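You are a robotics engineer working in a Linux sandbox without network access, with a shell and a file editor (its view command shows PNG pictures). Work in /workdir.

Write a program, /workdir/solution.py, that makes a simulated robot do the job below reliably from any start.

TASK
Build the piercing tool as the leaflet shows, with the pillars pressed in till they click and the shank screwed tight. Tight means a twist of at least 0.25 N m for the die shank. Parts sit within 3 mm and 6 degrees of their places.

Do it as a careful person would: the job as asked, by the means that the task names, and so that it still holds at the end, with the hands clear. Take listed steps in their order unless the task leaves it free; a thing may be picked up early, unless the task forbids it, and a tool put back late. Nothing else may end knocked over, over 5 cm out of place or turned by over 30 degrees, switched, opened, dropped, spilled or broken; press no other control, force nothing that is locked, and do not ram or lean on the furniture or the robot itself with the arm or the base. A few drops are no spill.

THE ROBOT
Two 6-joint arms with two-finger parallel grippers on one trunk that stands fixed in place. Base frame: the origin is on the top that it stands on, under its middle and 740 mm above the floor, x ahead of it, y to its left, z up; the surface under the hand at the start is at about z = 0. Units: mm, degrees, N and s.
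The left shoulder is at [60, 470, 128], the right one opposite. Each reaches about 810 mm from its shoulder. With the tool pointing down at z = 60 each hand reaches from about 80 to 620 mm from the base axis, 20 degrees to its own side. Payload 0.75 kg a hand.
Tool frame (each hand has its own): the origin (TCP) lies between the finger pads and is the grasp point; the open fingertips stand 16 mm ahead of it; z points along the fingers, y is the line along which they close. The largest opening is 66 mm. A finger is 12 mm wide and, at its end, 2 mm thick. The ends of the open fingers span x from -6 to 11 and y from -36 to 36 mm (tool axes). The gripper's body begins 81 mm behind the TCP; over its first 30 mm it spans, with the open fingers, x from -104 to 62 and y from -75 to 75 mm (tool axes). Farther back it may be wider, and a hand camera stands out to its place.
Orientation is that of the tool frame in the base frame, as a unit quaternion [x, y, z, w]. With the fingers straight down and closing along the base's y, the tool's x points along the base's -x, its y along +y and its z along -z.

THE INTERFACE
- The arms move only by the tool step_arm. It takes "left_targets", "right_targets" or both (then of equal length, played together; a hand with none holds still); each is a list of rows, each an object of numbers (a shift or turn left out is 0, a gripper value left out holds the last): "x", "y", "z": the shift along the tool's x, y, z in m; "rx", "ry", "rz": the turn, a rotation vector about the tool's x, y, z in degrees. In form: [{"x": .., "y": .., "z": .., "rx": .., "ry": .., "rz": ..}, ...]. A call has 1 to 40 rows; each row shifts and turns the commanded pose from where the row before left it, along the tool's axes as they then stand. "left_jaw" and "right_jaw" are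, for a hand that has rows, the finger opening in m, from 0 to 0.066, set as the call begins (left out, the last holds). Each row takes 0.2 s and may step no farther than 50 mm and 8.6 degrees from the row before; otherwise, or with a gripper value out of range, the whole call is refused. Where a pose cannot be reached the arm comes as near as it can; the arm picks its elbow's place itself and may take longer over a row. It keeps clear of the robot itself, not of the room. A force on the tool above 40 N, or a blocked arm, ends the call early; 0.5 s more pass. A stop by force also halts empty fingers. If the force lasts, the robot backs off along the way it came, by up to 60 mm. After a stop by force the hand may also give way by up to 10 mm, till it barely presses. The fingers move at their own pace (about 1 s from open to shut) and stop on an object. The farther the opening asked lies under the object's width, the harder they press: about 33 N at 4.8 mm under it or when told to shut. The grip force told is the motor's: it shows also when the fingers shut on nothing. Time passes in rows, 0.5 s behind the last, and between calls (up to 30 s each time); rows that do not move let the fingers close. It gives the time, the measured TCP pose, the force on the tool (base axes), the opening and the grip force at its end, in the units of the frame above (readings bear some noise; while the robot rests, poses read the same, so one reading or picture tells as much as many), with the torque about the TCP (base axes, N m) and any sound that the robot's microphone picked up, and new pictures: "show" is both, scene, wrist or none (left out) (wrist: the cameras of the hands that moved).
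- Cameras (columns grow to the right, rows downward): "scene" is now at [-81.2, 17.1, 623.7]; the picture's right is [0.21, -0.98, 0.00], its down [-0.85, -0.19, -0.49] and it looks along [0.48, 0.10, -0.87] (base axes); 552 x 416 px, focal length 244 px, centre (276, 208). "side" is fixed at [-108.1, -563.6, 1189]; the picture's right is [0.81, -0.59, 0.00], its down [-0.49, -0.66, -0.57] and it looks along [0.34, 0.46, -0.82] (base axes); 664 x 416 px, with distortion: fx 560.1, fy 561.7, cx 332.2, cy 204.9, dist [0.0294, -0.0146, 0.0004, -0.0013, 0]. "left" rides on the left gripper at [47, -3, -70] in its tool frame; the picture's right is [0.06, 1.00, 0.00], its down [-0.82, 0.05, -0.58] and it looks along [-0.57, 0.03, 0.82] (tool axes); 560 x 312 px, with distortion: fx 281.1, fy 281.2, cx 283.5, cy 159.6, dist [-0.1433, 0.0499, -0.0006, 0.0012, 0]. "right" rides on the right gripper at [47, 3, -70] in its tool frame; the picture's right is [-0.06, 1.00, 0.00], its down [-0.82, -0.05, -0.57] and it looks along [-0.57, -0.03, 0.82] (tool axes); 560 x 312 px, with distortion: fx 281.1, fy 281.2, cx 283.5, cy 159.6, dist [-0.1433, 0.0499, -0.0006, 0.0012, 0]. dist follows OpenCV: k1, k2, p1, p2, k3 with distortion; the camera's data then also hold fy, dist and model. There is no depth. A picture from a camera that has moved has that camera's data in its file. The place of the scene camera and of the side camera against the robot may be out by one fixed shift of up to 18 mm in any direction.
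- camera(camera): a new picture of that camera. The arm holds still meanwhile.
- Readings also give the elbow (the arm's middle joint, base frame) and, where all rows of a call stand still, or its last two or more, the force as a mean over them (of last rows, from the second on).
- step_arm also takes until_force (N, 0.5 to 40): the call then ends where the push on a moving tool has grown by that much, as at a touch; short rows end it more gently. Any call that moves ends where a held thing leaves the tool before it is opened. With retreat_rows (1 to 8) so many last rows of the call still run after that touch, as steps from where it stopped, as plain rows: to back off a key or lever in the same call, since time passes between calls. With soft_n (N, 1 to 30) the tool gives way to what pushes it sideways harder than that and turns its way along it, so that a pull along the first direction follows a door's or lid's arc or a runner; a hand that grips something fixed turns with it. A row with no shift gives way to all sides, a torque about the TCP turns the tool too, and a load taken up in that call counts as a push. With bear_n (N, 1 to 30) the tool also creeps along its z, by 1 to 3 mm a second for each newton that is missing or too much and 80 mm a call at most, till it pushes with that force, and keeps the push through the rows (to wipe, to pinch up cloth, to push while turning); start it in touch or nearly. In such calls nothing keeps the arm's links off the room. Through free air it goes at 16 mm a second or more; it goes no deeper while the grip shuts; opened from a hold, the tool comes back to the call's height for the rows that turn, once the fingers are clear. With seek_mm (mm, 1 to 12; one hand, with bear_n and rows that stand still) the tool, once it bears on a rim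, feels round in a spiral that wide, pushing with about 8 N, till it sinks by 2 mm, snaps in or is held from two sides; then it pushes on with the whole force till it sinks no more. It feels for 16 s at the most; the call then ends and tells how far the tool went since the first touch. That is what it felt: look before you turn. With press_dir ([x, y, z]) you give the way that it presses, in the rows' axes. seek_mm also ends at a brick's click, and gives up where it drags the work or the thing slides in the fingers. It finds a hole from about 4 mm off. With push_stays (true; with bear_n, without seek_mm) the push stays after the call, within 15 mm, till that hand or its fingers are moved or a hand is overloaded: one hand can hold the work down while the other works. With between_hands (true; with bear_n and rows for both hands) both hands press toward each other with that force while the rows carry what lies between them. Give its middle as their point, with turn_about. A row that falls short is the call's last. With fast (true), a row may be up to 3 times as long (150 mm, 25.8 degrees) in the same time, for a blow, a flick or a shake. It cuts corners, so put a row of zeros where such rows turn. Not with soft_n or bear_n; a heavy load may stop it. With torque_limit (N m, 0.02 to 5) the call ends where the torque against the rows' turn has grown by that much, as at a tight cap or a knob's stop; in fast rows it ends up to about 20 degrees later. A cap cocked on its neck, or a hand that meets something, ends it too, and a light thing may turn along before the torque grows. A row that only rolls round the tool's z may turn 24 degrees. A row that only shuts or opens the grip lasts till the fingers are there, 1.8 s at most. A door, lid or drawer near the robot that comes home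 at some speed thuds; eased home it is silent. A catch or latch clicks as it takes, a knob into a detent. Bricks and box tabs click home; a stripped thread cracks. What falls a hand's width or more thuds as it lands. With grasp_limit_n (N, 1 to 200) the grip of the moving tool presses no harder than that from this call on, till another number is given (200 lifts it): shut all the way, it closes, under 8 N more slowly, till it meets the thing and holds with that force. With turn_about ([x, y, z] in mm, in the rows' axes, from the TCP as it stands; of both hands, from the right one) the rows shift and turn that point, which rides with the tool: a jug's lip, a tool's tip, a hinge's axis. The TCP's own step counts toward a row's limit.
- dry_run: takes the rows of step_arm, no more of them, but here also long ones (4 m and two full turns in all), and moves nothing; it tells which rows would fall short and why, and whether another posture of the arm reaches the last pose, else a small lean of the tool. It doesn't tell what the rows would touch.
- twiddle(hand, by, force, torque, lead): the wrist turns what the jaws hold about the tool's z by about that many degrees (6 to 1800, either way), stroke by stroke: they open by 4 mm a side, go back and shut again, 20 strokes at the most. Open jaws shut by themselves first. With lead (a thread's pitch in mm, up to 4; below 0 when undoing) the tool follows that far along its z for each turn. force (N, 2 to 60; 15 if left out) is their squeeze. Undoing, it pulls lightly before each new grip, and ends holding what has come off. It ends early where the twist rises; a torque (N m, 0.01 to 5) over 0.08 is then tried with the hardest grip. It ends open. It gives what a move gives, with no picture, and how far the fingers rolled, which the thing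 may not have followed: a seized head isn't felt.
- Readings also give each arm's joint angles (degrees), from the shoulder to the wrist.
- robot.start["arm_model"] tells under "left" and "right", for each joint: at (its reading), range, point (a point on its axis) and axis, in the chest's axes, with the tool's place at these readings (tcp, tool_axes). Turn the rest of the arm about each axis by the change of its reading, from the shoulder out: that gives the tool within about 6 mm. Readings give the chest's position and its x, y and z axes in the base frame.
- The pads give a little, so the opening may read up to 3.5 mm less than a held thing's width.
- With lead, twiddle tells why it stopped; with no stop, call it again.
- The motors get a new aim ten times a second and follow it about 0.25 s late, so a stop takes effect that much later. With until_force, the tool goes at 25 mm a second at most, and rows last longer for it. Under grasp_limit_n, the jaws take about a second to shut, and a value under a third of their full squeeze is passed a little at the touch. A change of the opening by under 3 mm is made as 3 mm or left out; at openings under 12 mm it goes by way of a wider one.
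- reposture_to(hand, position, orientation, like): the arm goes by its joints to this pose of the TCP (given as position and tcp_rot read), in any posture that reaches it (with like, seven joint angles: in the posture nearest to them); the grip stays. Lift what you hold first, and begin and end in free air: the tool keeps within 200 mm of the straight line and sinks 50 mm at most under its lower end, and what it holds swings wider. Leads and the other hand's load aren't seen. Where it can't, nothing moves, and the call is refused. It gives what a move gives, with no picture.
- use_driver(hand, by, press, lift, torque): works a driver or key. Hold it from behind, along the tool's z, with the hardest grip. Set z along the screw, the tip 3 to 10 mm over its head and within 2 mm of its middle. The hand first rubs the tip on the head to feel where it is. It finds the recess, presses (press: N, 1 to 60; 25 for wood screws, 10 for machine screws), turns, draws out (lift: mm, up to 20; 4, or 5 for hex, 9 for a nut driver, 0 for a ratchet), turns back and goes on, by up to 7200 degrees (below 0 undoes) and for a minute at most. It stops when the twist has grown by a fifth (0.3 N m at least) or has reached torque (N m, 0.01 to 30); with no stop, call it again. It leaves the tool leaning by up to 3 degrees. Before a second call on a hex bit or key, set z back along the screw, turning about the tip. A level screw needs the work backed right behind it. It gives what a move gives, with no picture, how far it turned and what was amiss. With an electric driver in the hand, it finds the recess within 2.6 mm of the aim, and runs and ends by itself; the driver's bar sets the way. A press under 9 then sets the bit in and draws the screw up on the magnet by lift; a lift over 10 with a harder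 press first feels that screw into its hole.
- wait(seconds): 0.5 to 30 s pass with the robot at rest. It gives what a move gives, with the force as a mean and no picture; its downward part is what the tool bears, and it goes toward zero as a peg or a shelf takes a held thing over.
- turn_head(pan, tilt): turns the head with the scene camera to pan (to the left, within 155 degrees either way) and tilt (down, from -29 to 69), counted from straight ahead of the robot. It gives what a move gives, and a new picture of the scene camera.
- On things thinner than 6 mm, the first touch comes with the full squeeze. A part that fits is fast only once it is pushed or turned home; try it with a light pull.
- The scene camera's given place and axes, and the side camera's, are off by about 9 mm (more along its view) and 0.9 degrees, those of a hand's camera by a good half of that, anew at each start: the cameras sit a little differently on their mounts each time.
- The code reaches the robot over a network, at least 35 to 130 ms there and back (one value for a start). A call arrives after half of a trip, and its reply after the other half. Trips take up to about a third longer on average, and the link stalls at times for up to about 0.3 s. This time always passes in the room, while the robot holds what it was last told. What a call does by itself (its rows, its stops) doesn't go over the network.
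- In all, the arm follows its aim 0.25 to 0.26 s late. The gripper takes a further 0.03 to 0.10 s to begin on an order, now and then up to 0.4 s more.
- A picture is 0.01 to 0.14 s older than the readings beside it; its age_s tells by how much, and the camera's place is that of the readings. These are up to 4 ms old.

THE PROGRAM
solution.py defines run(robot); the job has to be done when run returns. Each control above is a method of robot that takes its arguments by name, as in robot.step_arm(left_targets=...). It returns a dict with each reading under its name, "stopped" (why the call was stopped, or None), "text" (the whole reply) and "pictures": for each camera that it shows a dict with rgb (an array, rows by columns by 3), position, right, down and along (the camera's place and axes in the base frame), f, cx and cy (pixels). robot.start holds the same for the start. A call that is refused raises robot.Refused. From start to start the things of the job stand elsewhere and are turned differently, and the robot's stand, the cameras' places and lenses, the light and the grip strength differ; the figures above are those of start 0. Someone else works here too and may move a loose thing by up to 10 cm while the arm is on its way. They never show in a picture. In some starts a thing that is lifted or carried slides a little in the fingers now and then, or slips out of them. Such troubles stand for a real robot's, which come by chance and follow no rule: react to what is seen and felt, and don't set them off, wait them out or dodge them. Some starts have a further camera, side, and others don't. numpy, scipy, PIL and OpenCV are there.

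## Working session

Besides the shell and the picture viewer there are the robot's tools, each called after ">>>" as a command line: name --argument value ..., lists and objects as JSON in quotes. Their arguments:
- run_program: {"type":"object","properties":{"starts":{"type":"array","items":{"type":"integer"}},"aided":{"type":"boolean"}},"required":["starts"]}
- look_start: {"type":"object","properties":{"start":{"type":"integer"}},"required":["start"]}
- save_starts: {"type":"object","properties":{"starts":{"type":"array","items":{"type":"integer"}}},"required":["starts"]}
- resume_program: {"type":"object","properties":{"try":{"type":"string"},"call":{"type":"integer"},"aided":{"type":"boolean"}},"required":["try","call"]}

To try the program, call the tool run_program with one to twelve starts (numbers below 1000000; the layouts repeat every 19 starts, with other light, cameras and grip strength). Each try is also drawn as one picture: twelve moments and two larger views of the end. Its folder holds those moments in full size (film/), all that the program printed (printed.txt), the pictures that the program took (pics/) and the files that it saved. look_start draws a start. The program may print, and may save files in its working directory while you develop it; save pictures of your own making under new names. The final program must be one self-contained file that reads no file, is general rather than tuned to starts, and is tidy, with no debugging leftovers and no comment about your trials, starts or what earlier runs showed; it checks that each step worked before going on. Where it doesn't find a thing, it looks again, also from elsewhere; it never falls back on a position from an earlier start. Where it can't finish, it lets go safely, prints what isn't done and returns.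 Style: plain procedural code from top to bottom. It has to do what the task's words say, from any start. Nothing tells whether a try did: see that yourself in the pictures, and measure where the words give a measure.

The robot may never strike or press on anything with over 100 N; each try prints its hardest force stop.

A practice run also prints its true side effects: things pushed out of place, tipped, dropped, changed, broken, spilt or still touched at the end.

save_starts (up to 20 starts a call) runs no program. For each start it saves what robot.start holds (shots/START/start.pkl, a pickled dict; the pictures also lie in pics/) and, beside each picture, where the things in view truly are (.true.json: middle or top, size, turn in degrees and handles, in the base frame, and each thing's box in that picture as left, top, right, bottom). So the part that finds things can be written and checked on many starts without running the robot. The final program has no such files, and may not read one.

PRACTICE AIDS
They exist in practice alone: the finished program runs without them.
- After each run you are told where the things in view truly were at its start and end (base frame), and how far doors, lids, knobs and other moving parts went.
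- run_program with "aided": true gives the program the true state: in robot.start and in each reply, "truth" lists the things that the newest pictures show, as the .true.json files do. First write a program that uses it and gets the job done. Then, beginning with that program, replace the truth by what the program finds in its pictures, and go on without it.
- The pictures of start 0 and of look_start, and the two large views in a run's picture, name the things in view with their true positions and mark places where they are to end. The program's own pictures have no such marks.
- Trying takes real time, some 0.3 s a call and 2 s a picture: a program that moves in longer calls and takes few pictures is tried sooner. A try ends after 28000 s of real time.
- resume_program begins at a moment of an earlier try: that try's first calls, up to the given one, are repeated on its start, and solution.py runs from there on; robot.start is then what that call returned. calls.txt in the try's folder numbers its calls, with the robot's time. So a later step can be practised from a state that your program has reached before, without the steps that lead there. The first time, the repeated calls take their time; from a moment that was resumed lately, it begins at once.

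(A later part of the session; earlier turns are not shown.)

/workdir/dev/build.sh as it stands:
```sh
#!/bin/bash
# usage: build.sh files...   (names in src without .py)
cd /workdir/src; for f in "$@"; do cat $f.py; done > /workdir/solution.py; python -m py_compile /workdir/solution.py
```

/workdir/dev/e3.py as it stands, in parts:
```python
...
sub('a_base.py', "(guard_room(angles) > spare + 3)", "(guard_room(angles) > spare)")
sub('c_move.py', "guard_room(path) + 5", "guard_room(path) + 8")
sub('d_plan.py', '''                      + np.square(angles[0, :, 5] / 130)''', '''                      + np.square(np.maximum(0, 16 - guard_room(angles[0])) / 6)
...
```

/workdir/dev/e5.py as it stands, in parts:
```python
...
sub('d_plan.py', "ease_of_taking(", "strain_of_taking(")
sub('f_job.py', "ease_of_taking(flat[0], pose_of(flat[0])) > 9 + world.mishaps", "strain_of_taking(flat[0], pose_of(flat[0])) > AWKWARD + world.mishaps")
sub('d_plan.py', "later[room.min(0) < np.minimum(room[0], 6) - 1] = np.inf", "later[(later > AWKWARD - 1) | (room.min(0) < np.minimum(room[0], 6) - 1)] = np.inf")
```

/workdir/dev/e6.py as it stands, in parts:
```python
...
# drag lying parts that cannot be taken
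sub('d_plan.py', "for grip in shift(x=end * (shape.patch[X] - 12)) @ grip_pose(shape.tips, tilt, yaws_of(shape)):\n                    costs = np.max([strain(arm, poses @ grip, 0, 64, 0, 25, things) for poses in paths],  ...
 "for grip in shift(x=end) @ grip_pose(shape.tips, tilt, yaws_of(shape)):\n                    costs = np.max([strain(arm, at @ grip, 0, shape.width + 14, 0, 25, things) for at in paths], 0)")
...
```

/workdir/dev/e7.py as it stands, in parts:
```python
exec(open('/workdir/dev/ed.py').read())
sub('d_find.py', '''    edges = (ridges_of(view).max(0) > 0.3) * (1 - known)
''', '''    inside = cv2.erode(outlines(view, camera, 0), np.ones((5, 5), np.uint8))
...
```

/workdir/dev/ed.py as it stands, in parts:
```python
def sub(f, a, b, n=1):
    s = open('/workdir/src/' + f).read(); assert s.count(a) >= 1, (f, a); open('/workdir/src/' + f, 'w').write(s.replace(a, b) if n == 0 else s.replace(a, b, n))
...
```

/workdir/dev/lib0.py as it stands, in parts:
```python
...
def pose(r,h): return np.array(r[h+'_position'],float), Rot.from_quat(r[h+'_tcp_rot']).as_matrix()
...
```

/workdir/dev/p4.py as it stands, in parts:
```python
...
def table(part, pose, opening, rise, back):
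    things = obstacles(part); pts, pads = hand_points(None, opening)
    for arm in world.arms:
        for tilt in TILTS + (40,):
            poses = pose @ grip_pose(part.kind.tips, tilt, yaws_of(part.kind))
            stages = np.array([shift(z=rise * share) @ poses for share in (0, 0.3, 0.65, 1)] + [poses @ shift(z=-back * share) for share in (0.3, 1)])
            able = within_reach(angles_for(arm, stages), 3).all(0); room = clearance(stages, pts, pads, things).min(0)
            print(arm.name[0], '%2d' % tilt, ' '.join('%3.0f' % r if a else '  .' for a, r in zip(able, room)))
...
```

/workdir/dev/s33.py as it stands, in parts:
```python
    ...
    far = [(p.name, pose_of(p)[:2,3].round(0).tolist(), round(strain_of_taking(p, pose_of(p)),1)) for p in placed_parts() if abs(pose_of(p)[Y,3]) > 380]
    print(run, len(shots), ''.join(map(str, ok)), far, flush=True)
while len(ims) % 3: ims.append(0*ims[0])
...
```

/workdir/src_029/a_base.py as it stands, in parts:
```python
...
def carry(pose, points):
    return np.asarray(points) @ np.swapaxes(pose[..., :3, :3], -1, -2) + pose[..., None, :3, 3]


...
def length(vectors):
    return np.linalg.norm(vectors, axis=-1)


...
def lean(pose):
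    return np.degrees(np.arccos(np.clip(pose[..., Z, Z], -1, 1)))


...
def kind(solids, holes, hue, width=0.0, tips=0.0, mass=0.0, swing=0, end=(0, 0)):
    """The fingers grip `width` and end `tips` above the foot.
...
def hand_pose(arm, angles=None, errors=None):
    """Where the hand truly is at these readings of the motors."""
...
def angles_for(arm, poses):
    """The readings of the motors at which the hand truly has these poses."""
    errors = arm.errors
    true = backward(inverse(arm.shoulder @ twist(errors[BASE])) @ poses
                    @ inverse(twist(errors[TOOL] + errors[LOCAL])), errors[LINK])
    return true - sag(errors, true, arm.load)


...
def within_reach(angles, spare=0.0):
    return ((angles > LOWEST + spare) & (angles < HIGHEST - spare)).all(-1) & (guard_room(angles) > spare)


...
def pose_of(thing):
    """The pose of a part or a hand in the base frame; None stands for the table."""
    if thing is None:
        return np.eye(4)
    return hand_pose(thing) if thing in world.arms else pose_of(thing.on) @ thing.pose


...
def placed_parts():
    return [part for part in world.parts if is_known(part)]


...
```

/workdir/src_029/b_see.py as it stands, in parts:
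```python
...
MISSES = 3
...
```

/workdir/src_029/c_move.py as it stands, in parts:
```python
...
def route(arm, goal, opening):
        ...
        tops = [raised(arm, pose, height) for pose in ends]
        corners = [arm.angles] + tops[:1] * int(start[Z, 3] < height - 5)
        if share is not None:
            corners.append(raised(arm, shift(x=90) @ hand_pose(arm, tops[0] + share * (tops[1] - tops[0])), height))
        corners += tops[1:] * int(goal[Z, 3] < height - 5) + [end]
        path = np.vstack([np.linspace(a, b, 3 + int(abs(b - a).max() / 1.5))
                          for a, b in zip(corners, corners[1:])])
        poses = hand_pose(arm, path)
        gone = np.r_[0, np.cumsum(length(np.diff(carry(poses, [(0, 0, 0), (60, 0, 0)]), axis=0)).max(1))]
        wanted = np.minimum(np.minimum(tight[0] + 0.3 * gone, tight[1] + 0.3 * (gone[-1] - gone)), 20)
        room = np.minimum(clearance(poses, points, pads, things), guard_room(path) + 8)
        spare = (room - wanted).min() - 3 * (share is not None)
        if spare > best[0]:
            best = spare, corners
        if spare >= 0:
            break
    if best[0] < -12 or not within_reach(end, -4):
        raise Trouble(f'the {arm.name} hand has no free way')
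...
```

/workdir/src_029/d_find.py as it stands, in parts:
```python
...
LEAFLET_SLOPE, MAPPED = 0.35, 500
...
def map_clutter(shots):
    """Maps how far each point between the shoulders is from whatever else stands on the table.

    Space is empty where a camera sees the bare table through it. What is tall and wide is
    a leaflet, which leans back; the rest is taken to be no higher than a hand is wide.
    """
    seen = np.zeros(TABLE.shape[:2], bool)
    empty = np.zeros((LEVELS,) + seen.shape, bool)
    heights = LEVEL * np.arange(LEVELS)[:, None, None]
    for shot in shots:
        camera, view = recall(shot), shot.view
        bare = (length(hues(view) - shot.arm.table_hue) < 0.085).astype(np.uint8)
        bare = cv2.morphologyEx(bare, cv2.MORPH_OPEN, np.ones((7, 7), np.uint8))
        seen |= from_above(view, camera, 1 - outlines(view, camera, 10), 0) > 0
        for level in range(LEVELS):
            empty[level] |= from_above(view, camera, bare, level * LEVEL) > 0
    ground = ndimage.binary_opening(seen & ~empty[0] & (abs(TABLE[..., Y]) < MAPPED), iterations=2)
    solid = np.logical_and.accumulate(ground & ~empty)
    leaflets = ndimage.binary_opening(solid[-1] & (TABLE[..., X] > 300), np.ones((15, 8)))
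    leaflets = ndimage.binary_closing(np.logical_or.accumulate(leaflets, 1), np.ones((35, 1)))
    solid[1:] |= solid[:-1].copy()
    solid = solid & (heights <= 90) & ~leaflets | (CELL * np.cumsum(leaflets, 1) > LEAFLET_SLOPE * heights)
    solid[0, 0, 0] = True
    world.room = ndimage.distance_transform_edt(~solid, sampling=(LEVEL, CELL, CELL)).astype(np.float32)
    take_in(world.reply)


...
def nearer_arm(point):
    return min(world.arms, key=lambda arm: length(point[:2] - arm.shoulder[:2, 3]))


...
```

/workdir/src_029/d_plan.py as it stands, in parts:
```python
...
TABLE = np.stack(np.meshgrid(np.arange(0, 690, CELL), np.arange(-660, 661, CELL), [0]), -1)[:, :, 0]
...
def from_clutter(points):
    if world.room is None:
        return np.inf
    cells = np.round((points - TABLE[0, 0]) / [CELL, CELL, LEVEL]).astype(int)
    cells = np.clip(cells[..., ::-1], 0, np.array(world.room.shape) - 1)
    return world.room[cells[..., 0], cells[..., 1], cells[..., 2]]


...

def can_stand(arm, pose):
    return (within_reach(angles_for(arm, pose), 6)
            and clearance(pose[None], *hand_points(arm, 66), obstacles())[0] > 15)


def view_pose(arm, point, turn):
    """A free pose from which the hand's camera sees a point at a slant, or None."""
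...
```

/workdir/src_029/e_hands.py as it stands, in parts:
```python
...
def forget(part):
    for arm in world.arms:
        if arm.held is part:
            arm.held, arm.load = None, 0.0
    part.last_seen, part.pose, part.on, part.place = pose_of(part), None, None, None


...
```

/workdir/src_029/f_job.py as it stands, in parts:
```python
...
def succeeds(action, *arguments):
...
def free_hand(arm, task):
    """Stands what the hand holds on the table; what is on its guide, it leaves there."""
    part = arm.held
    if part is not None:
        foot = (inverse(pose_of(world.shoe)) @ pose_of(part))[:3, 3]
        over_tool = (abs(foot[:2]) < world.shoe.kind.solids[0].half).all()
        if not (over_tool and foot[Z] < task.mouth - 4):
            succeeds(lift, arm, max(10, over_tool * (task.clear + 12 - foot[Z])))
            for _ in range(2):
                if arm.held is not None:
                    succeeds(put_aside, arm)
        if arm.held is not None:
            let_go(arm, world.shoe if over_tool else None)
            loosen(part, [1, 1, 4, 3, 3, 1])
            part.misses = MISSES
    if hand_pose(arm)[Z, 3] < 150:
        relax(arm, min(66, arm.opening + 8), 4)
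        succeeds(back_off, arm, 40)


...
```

View /workdir/v/m1.png

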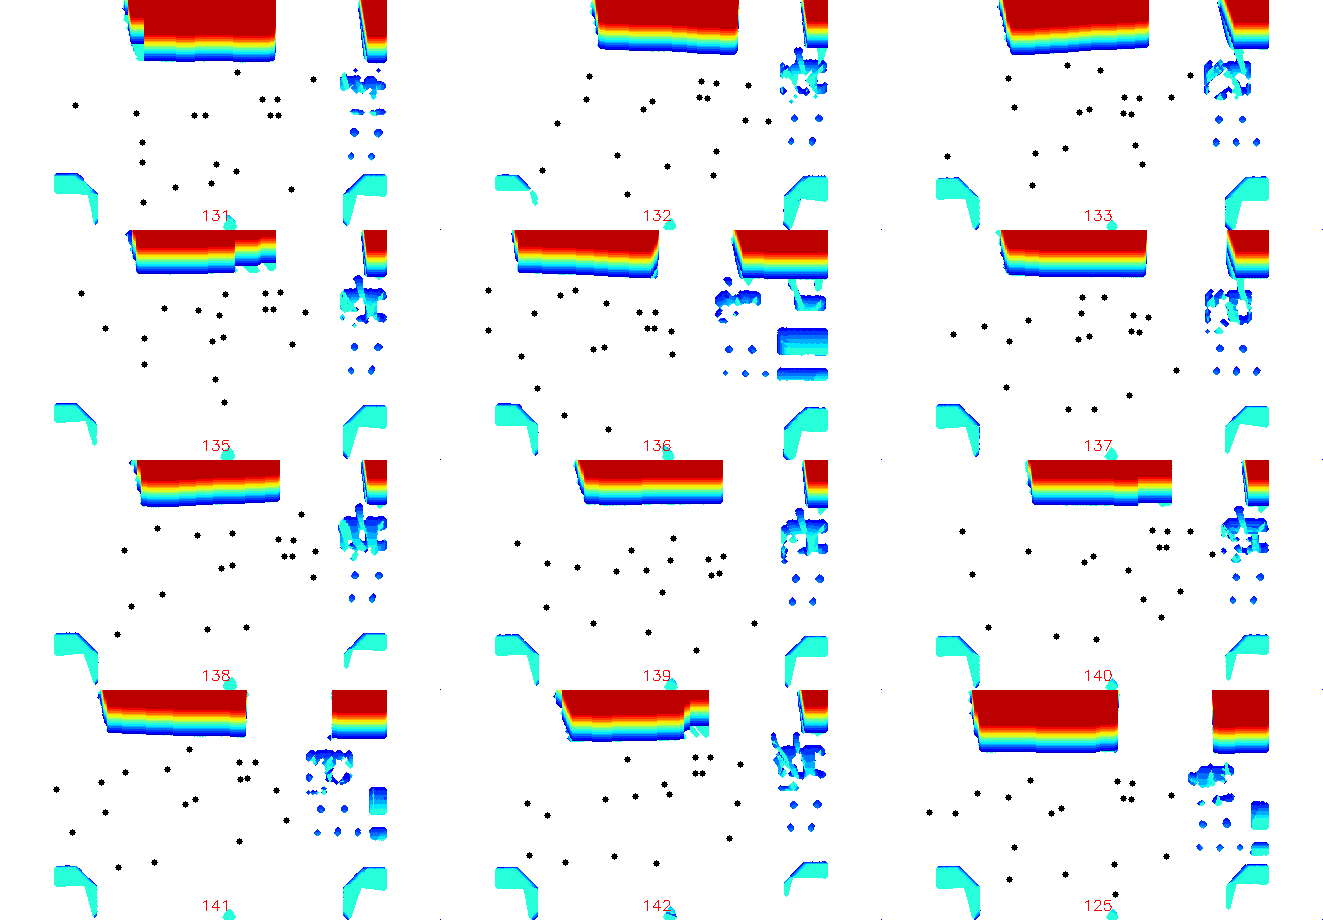

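```bash
cd /workdir; python - <<'E'
exec(open('dev/ed.py').read())
sub('d_find.py', '''    """Maps how far each point between the shoulders is from whatever else stands on the table.

    Space is empty where a camera sees the bare table through it. What is tall and wide is
    a leaflet, which leans back; the rest is taken to be no higher than a hand is wide.
    """''', '''    """Maps how far each point is from whatever else stands on the table.

    Space is empty where a camera sees the bare table through it. What is tall and wide is
    a leaflet, which leans back; the rest is taken to be no higher than a hand is wide.
    Beyond the shoulders, away from the parts, what has not been seen counts as taken.
    """''')
sub('d_find.py', '''    ground = ndimage.binary_opening(seen & ~empty[0] & (abs(TABLE[..., Y]) < MAPPED), iterations=2)
    solid = np.logical_and.accumulate(ground & ~empty)
    leaflets = ndimage.binary_opening(solid[-1] & (TABLE[..., X] > 300), np.ones((15, 8)))
''', '''    inside = abs(TABLE[..., Y]) < MAPPED
    away = np.all([length(TABLE - pose_of(part)[:3, 3]) > 150 for part in placed_parts()], 0)
    ground = ndimage.binary_opening(np.where(inside, seen, away) & ~empty[0], iterations=2)
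    solid = np.logical_and.accumulate(ground & ~empty)
    leaflets = ndimage.binary_opening(solid[-1] & inside & (TABLE[..., X] > 300), np.ones((15, 8)))
''')
sub('d_plan.py', '''def can_stand(arm, pose):
    return (within_reach(angles_for(arm, pose), 6)
''', '''def can_stand(arm, pose):
    """Whether the hand has room to look from a pose. Clutter may have thin rods that the map lacks."""
    return (within_reach(angles_for(arm, pose), 6)
            and (pose[Z, 3] > 150 or from_clutter(pose[:3, 3] * [1, 1, 0]) > 50)
''')
E
python - <<'E'
s=open('/workdir/dev/s33.py').read()
s=s.replace("    print(run, len(shots)", "    views = [(p.name, sum(view_pose(nearer_arm(pose_of(p)[:3,3]), carry(pose_of(p), [(0,0,0.7*p.kind.height)])[0], t) is not None for t in (45,-45,0,90,-90))) for p in placed_parts()]\n    print([v for v in views if v[1] < 4])\n    print(run, len(shots)")
open('/workdir/dev/s33.py','w').write(s)
E
python dev/s33.py 028_start13{1,2,3,5,6,7,8,9} 028_start14{0,1,2} 026_start125
```

```text
[('bush', 3), ('punch', 3)]
028_start131 16 111111111111111111111111111111111111111111111111 [('block', [372.0, 435.0], np.float64(1.1))]
[('bridge', 2), ('button', 3), ('button', 3)]
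028_start132 16 111111111111111111111111111111111111111111111111 []
[('shank', 2), ('bush', 2), ('bush', 2), ('button', 3), ('punch', 3)]
028_start133 16 111111111111111111111111111111111111111111111111 [('shank', [220.0, 468.0], np.float64(3.8))]
[('bush', 3), ('button', 3), ('button', 3)]
028_start135 16 111111111111111111111111111111111111111111111111 [('block', [498.0, 418.0], np.float64(1.0))]
[('bridge', 2), ('bush', 2), ('pillar', 3)]
028_start136 16 111111111111111111111111111111111111111111111111 [('block', [509.0, 521.0], np.float64(1.3)), ('shank', [439.0, 382.0], np.float64(2.0)), ('spring', [310.0, 423.0], np.float64(0.2)), ('spring', [388.0, 520.0], np.float64(0.2))]
[('spring', 3), ('bush', 3)]
028_start137 16 111111111111111111111111111111111111111111111111 [('shank', [376.0, 450.0], np.float64(2.0))]
[('spring', 2), ('button', 3), ('button', 3), ('punch', 3)]
028_start138 16 111111111111111111111111111111111111111111111111 []
[('punch', 3)]
028_start139 16 111111111111111111111111111111111111111111111111 [('block', [440.0, 433.0], np.float64(1.3))]
[('shank', 2), ('button', 3), ('punch', 2)]
028_start140 16 111111111111111111111111111111111111111111111111 [('block', [345.0, 392.0], np.float64(1.3)), ('spring', [474.0, 421.0], np.float64(0.2))]
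[('bridge', 2), ('spring', 2), ('bush', 3), ('punch', 3), ('pillar', 3)]
028_start141 16 111111111111111111111111111111111111111111111111 [('spring', [263.0, 445.0], np.float64(0.9)), ('button', [391.0, 494.0], np.float64(0.2))]
[('shoe', 3), ('block', 2), ('shank', 3), ('bush', 3), ('pillar', 3)]
028_start142 16 111111111111111111111111111111111111111111111111 [('block', [193.0, 397.0], np.float64(inf)), ('spring', [351.0, 404.0], np.float64(0.2))]
[('spring', 2), ('bush', 2)]
026_start125 16 111111111111111111111111111111111111111111111111 [('block', [324.0, 519.0], np.float64(1.0)), ('button', [319.0, 441.0], np.float64(0.2))]
```

View /workdir/v/m1.png

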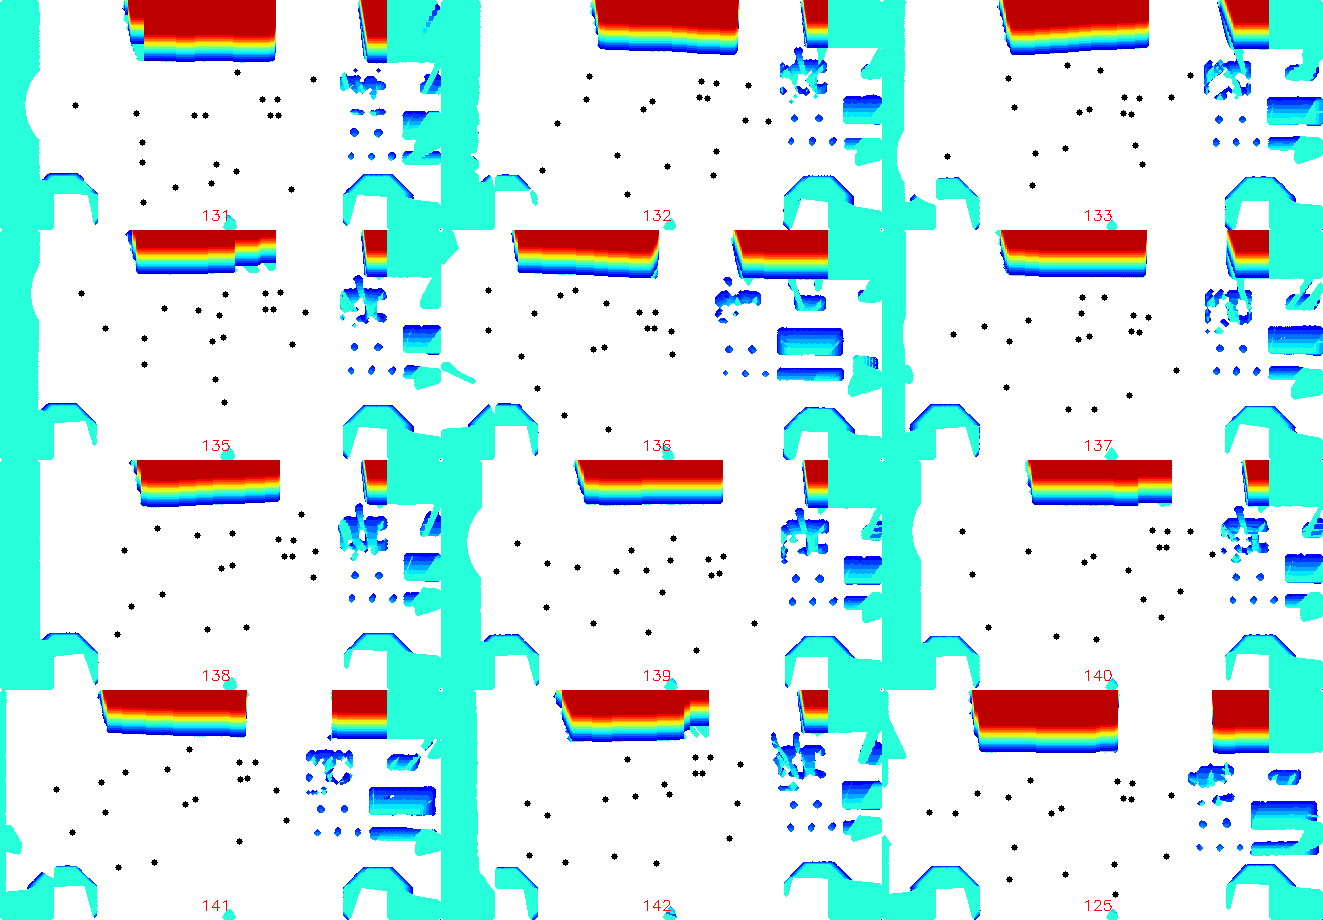

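```bash
cd /workdir; python - <<'E'
exec(open('dev/ed.py').read())
sub('c_move.py', '''        gone = np.r_[0, np.cumsum(length(np.diff(carry(poses, [(0, 0, 0), (60, 0, 0)]), axis=0)).max(1))]
''', '''        steps = np.diff(carry(poses, [(0, 0, 0), (60, 0, 0)]), axis=0) * [1, 1, 0.4]
        gone = np.r_[0, np.cumsum(length(steps).max(1))]
''')
sub('f_job.py', '''        if not (over_tool and foot[Z] < task.mouth - 4):
            succeeds(lift, arm, max(10, over_tool * (task.clear + 12 - foot[Z])))
''', '''        level = lean(pose_of(part)) < 30
        if not (over_tool and foot[Z] < task.mouth - 4):
            if level:
                succeeds(lift, arm, max(10, over_tool * (task.clear + 12 - foot[Z])))
''')
sub('f_job.py', '''            part.misses = MISSES
    if hand_pose(arm)[Z, 3] < 150:''', '''            part.misses = MISSES
            if not level:
                forget(part)
    if hand_pose(arm)[Z, 3] < 150:''')
E
grep -n "no free way\|TROUBLE\|FAILED" runs/029_start14*/log.txt | head -30; cat src/t7.py
```

```text
runs/029_start143/log.txt:190:TROUBLE the dowel is nowhere to be seen
runs/029_start144/log.txt:235:TROUBLE the button is nowhere to be seen
runs/029_start146/log.txt:146:TROUBLE the left hand has no free way
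runs/029_start146/log.txt:178:TROUBLE the button does not show where it was
runs/029_start146/log.txt:426:TROUBLE the right hand has no free way
runs/029_start146/log.txt:429:FAILED put_aside the right hand has no free way
runs/029_start146/log.txt:430:FAILED put_aside the right hand has no free way
runs/029_start146/log.txt:483:TROUBLE the punch is not where it was
runs/029_start146/log.txt:547:TROUBLE there is no room for the shank

def drop_test(name):
    task = [t for t in STEPS if t.name == name][0]
    part = min(named(name), key=lambda p: min(w[0] for w in ways_to_take(p, pose_of(p), way_out(task, p)).values()))
    taking = ways_to_take(part, pose_of(part), way_out(task, part))
    arm, tilt = min(taking, key=lambda w: taking[w][0] + w[1] / 10)
    log('==== drop', name)
    pick(arm, part, grip_pose(part.kind.tips, tilt, taking[arm, tilt][1])); lift(arm, way_out(task, part))
    rng = np.random.default_rng(int(abs(world.shoe.pose[0, 3]) * 10) + len(name))
    floors = [world.shoe, world.shoe, world.rack, named('plate')[0], named('block')[0]]
    for _ in range(500):
        floor = floors[rng.integers(len(floors))]
        slant = rng.choice([3, 15, 30]) if name in ('dowel', 'pillar', 'punch') else rng.choice([3, 25, 60])
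        at = pose_of(floor) @ shift(*rng.uniform(-0.6, 0.6, 2) * floor.kind.patch, floor.kind.middle[Z] + 22 + part.kind.radius * np.sin(np.radians(slant)))
        goal = at @ about(Z, rng.uniform(0, 360)) @ about(Y, slant) @ about(Z, rng.uniform(0, 360)) @ inverse(part.pose)
        if can_stand(arm, goal) and abs(angles_for(arm, goal)[3]) < 70: break
    travel(arm, goal); relax(arm, 66, 6); forget(part); back_off(arm, 60)
    for attempt in range(4):
        try:
            snapshot(name); take_stock()
            if part.kind.lying: stand_up(part); continue
            if pose_of(part)[Z, 3] < 3: break
            taking = ways_to_take(part, pose_of(part), 15)
            arm, tilt = min(taking, key=lambda w: taking[w][0] + w[1] / 10)
            log('==== take', name, taking[arm, tilt][0], pose_of(part)[:3, 3], lean(pose_of(part)))
            if taking[arm, tilt][0] == np.inf: break
            pick(arm, part, grip_pose(part.kind.tips, tilt, taking[arm, tilt][1])); lift(arm, 15); put_aside(arm)
        except world.failures as trouble:
            log('TROUBLE', trouble)
            for a in world.arms: free_hand(a, task)
            if 'nowhere' in str(trouble): break
    log('RESULT', name, floor.name, slant, [None if p.pose is None else pose_of(p)[:3, 3].round() for p in named(name)], truth_of(name))
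    for p in missing_parts(): put(p, None, shift(900, 900), np.ones(6))
_survey = survey
def survey(height, turn, near=None):
    return _survey(height, turn, near) if height >= 200 else []
def _run(robot):
    set_up(robot); get_ready(); search()
    for name in ('dowel', 'button', 'pillar', 'spring', 'bush', 'punch', 'shank'):
        try: drop_test(name)
        except world.failures as trouble:
            log('TROUBLE outer', trouble)
            for a in world.arms: free_hand(a, STEPS[0])
```

```bash
cd /workdir; dev/build.sh a_base b_see c_move d_plan d_find e_hands f_job z_dbg t1; cp -r src src_030
```

```text
(no output)
```

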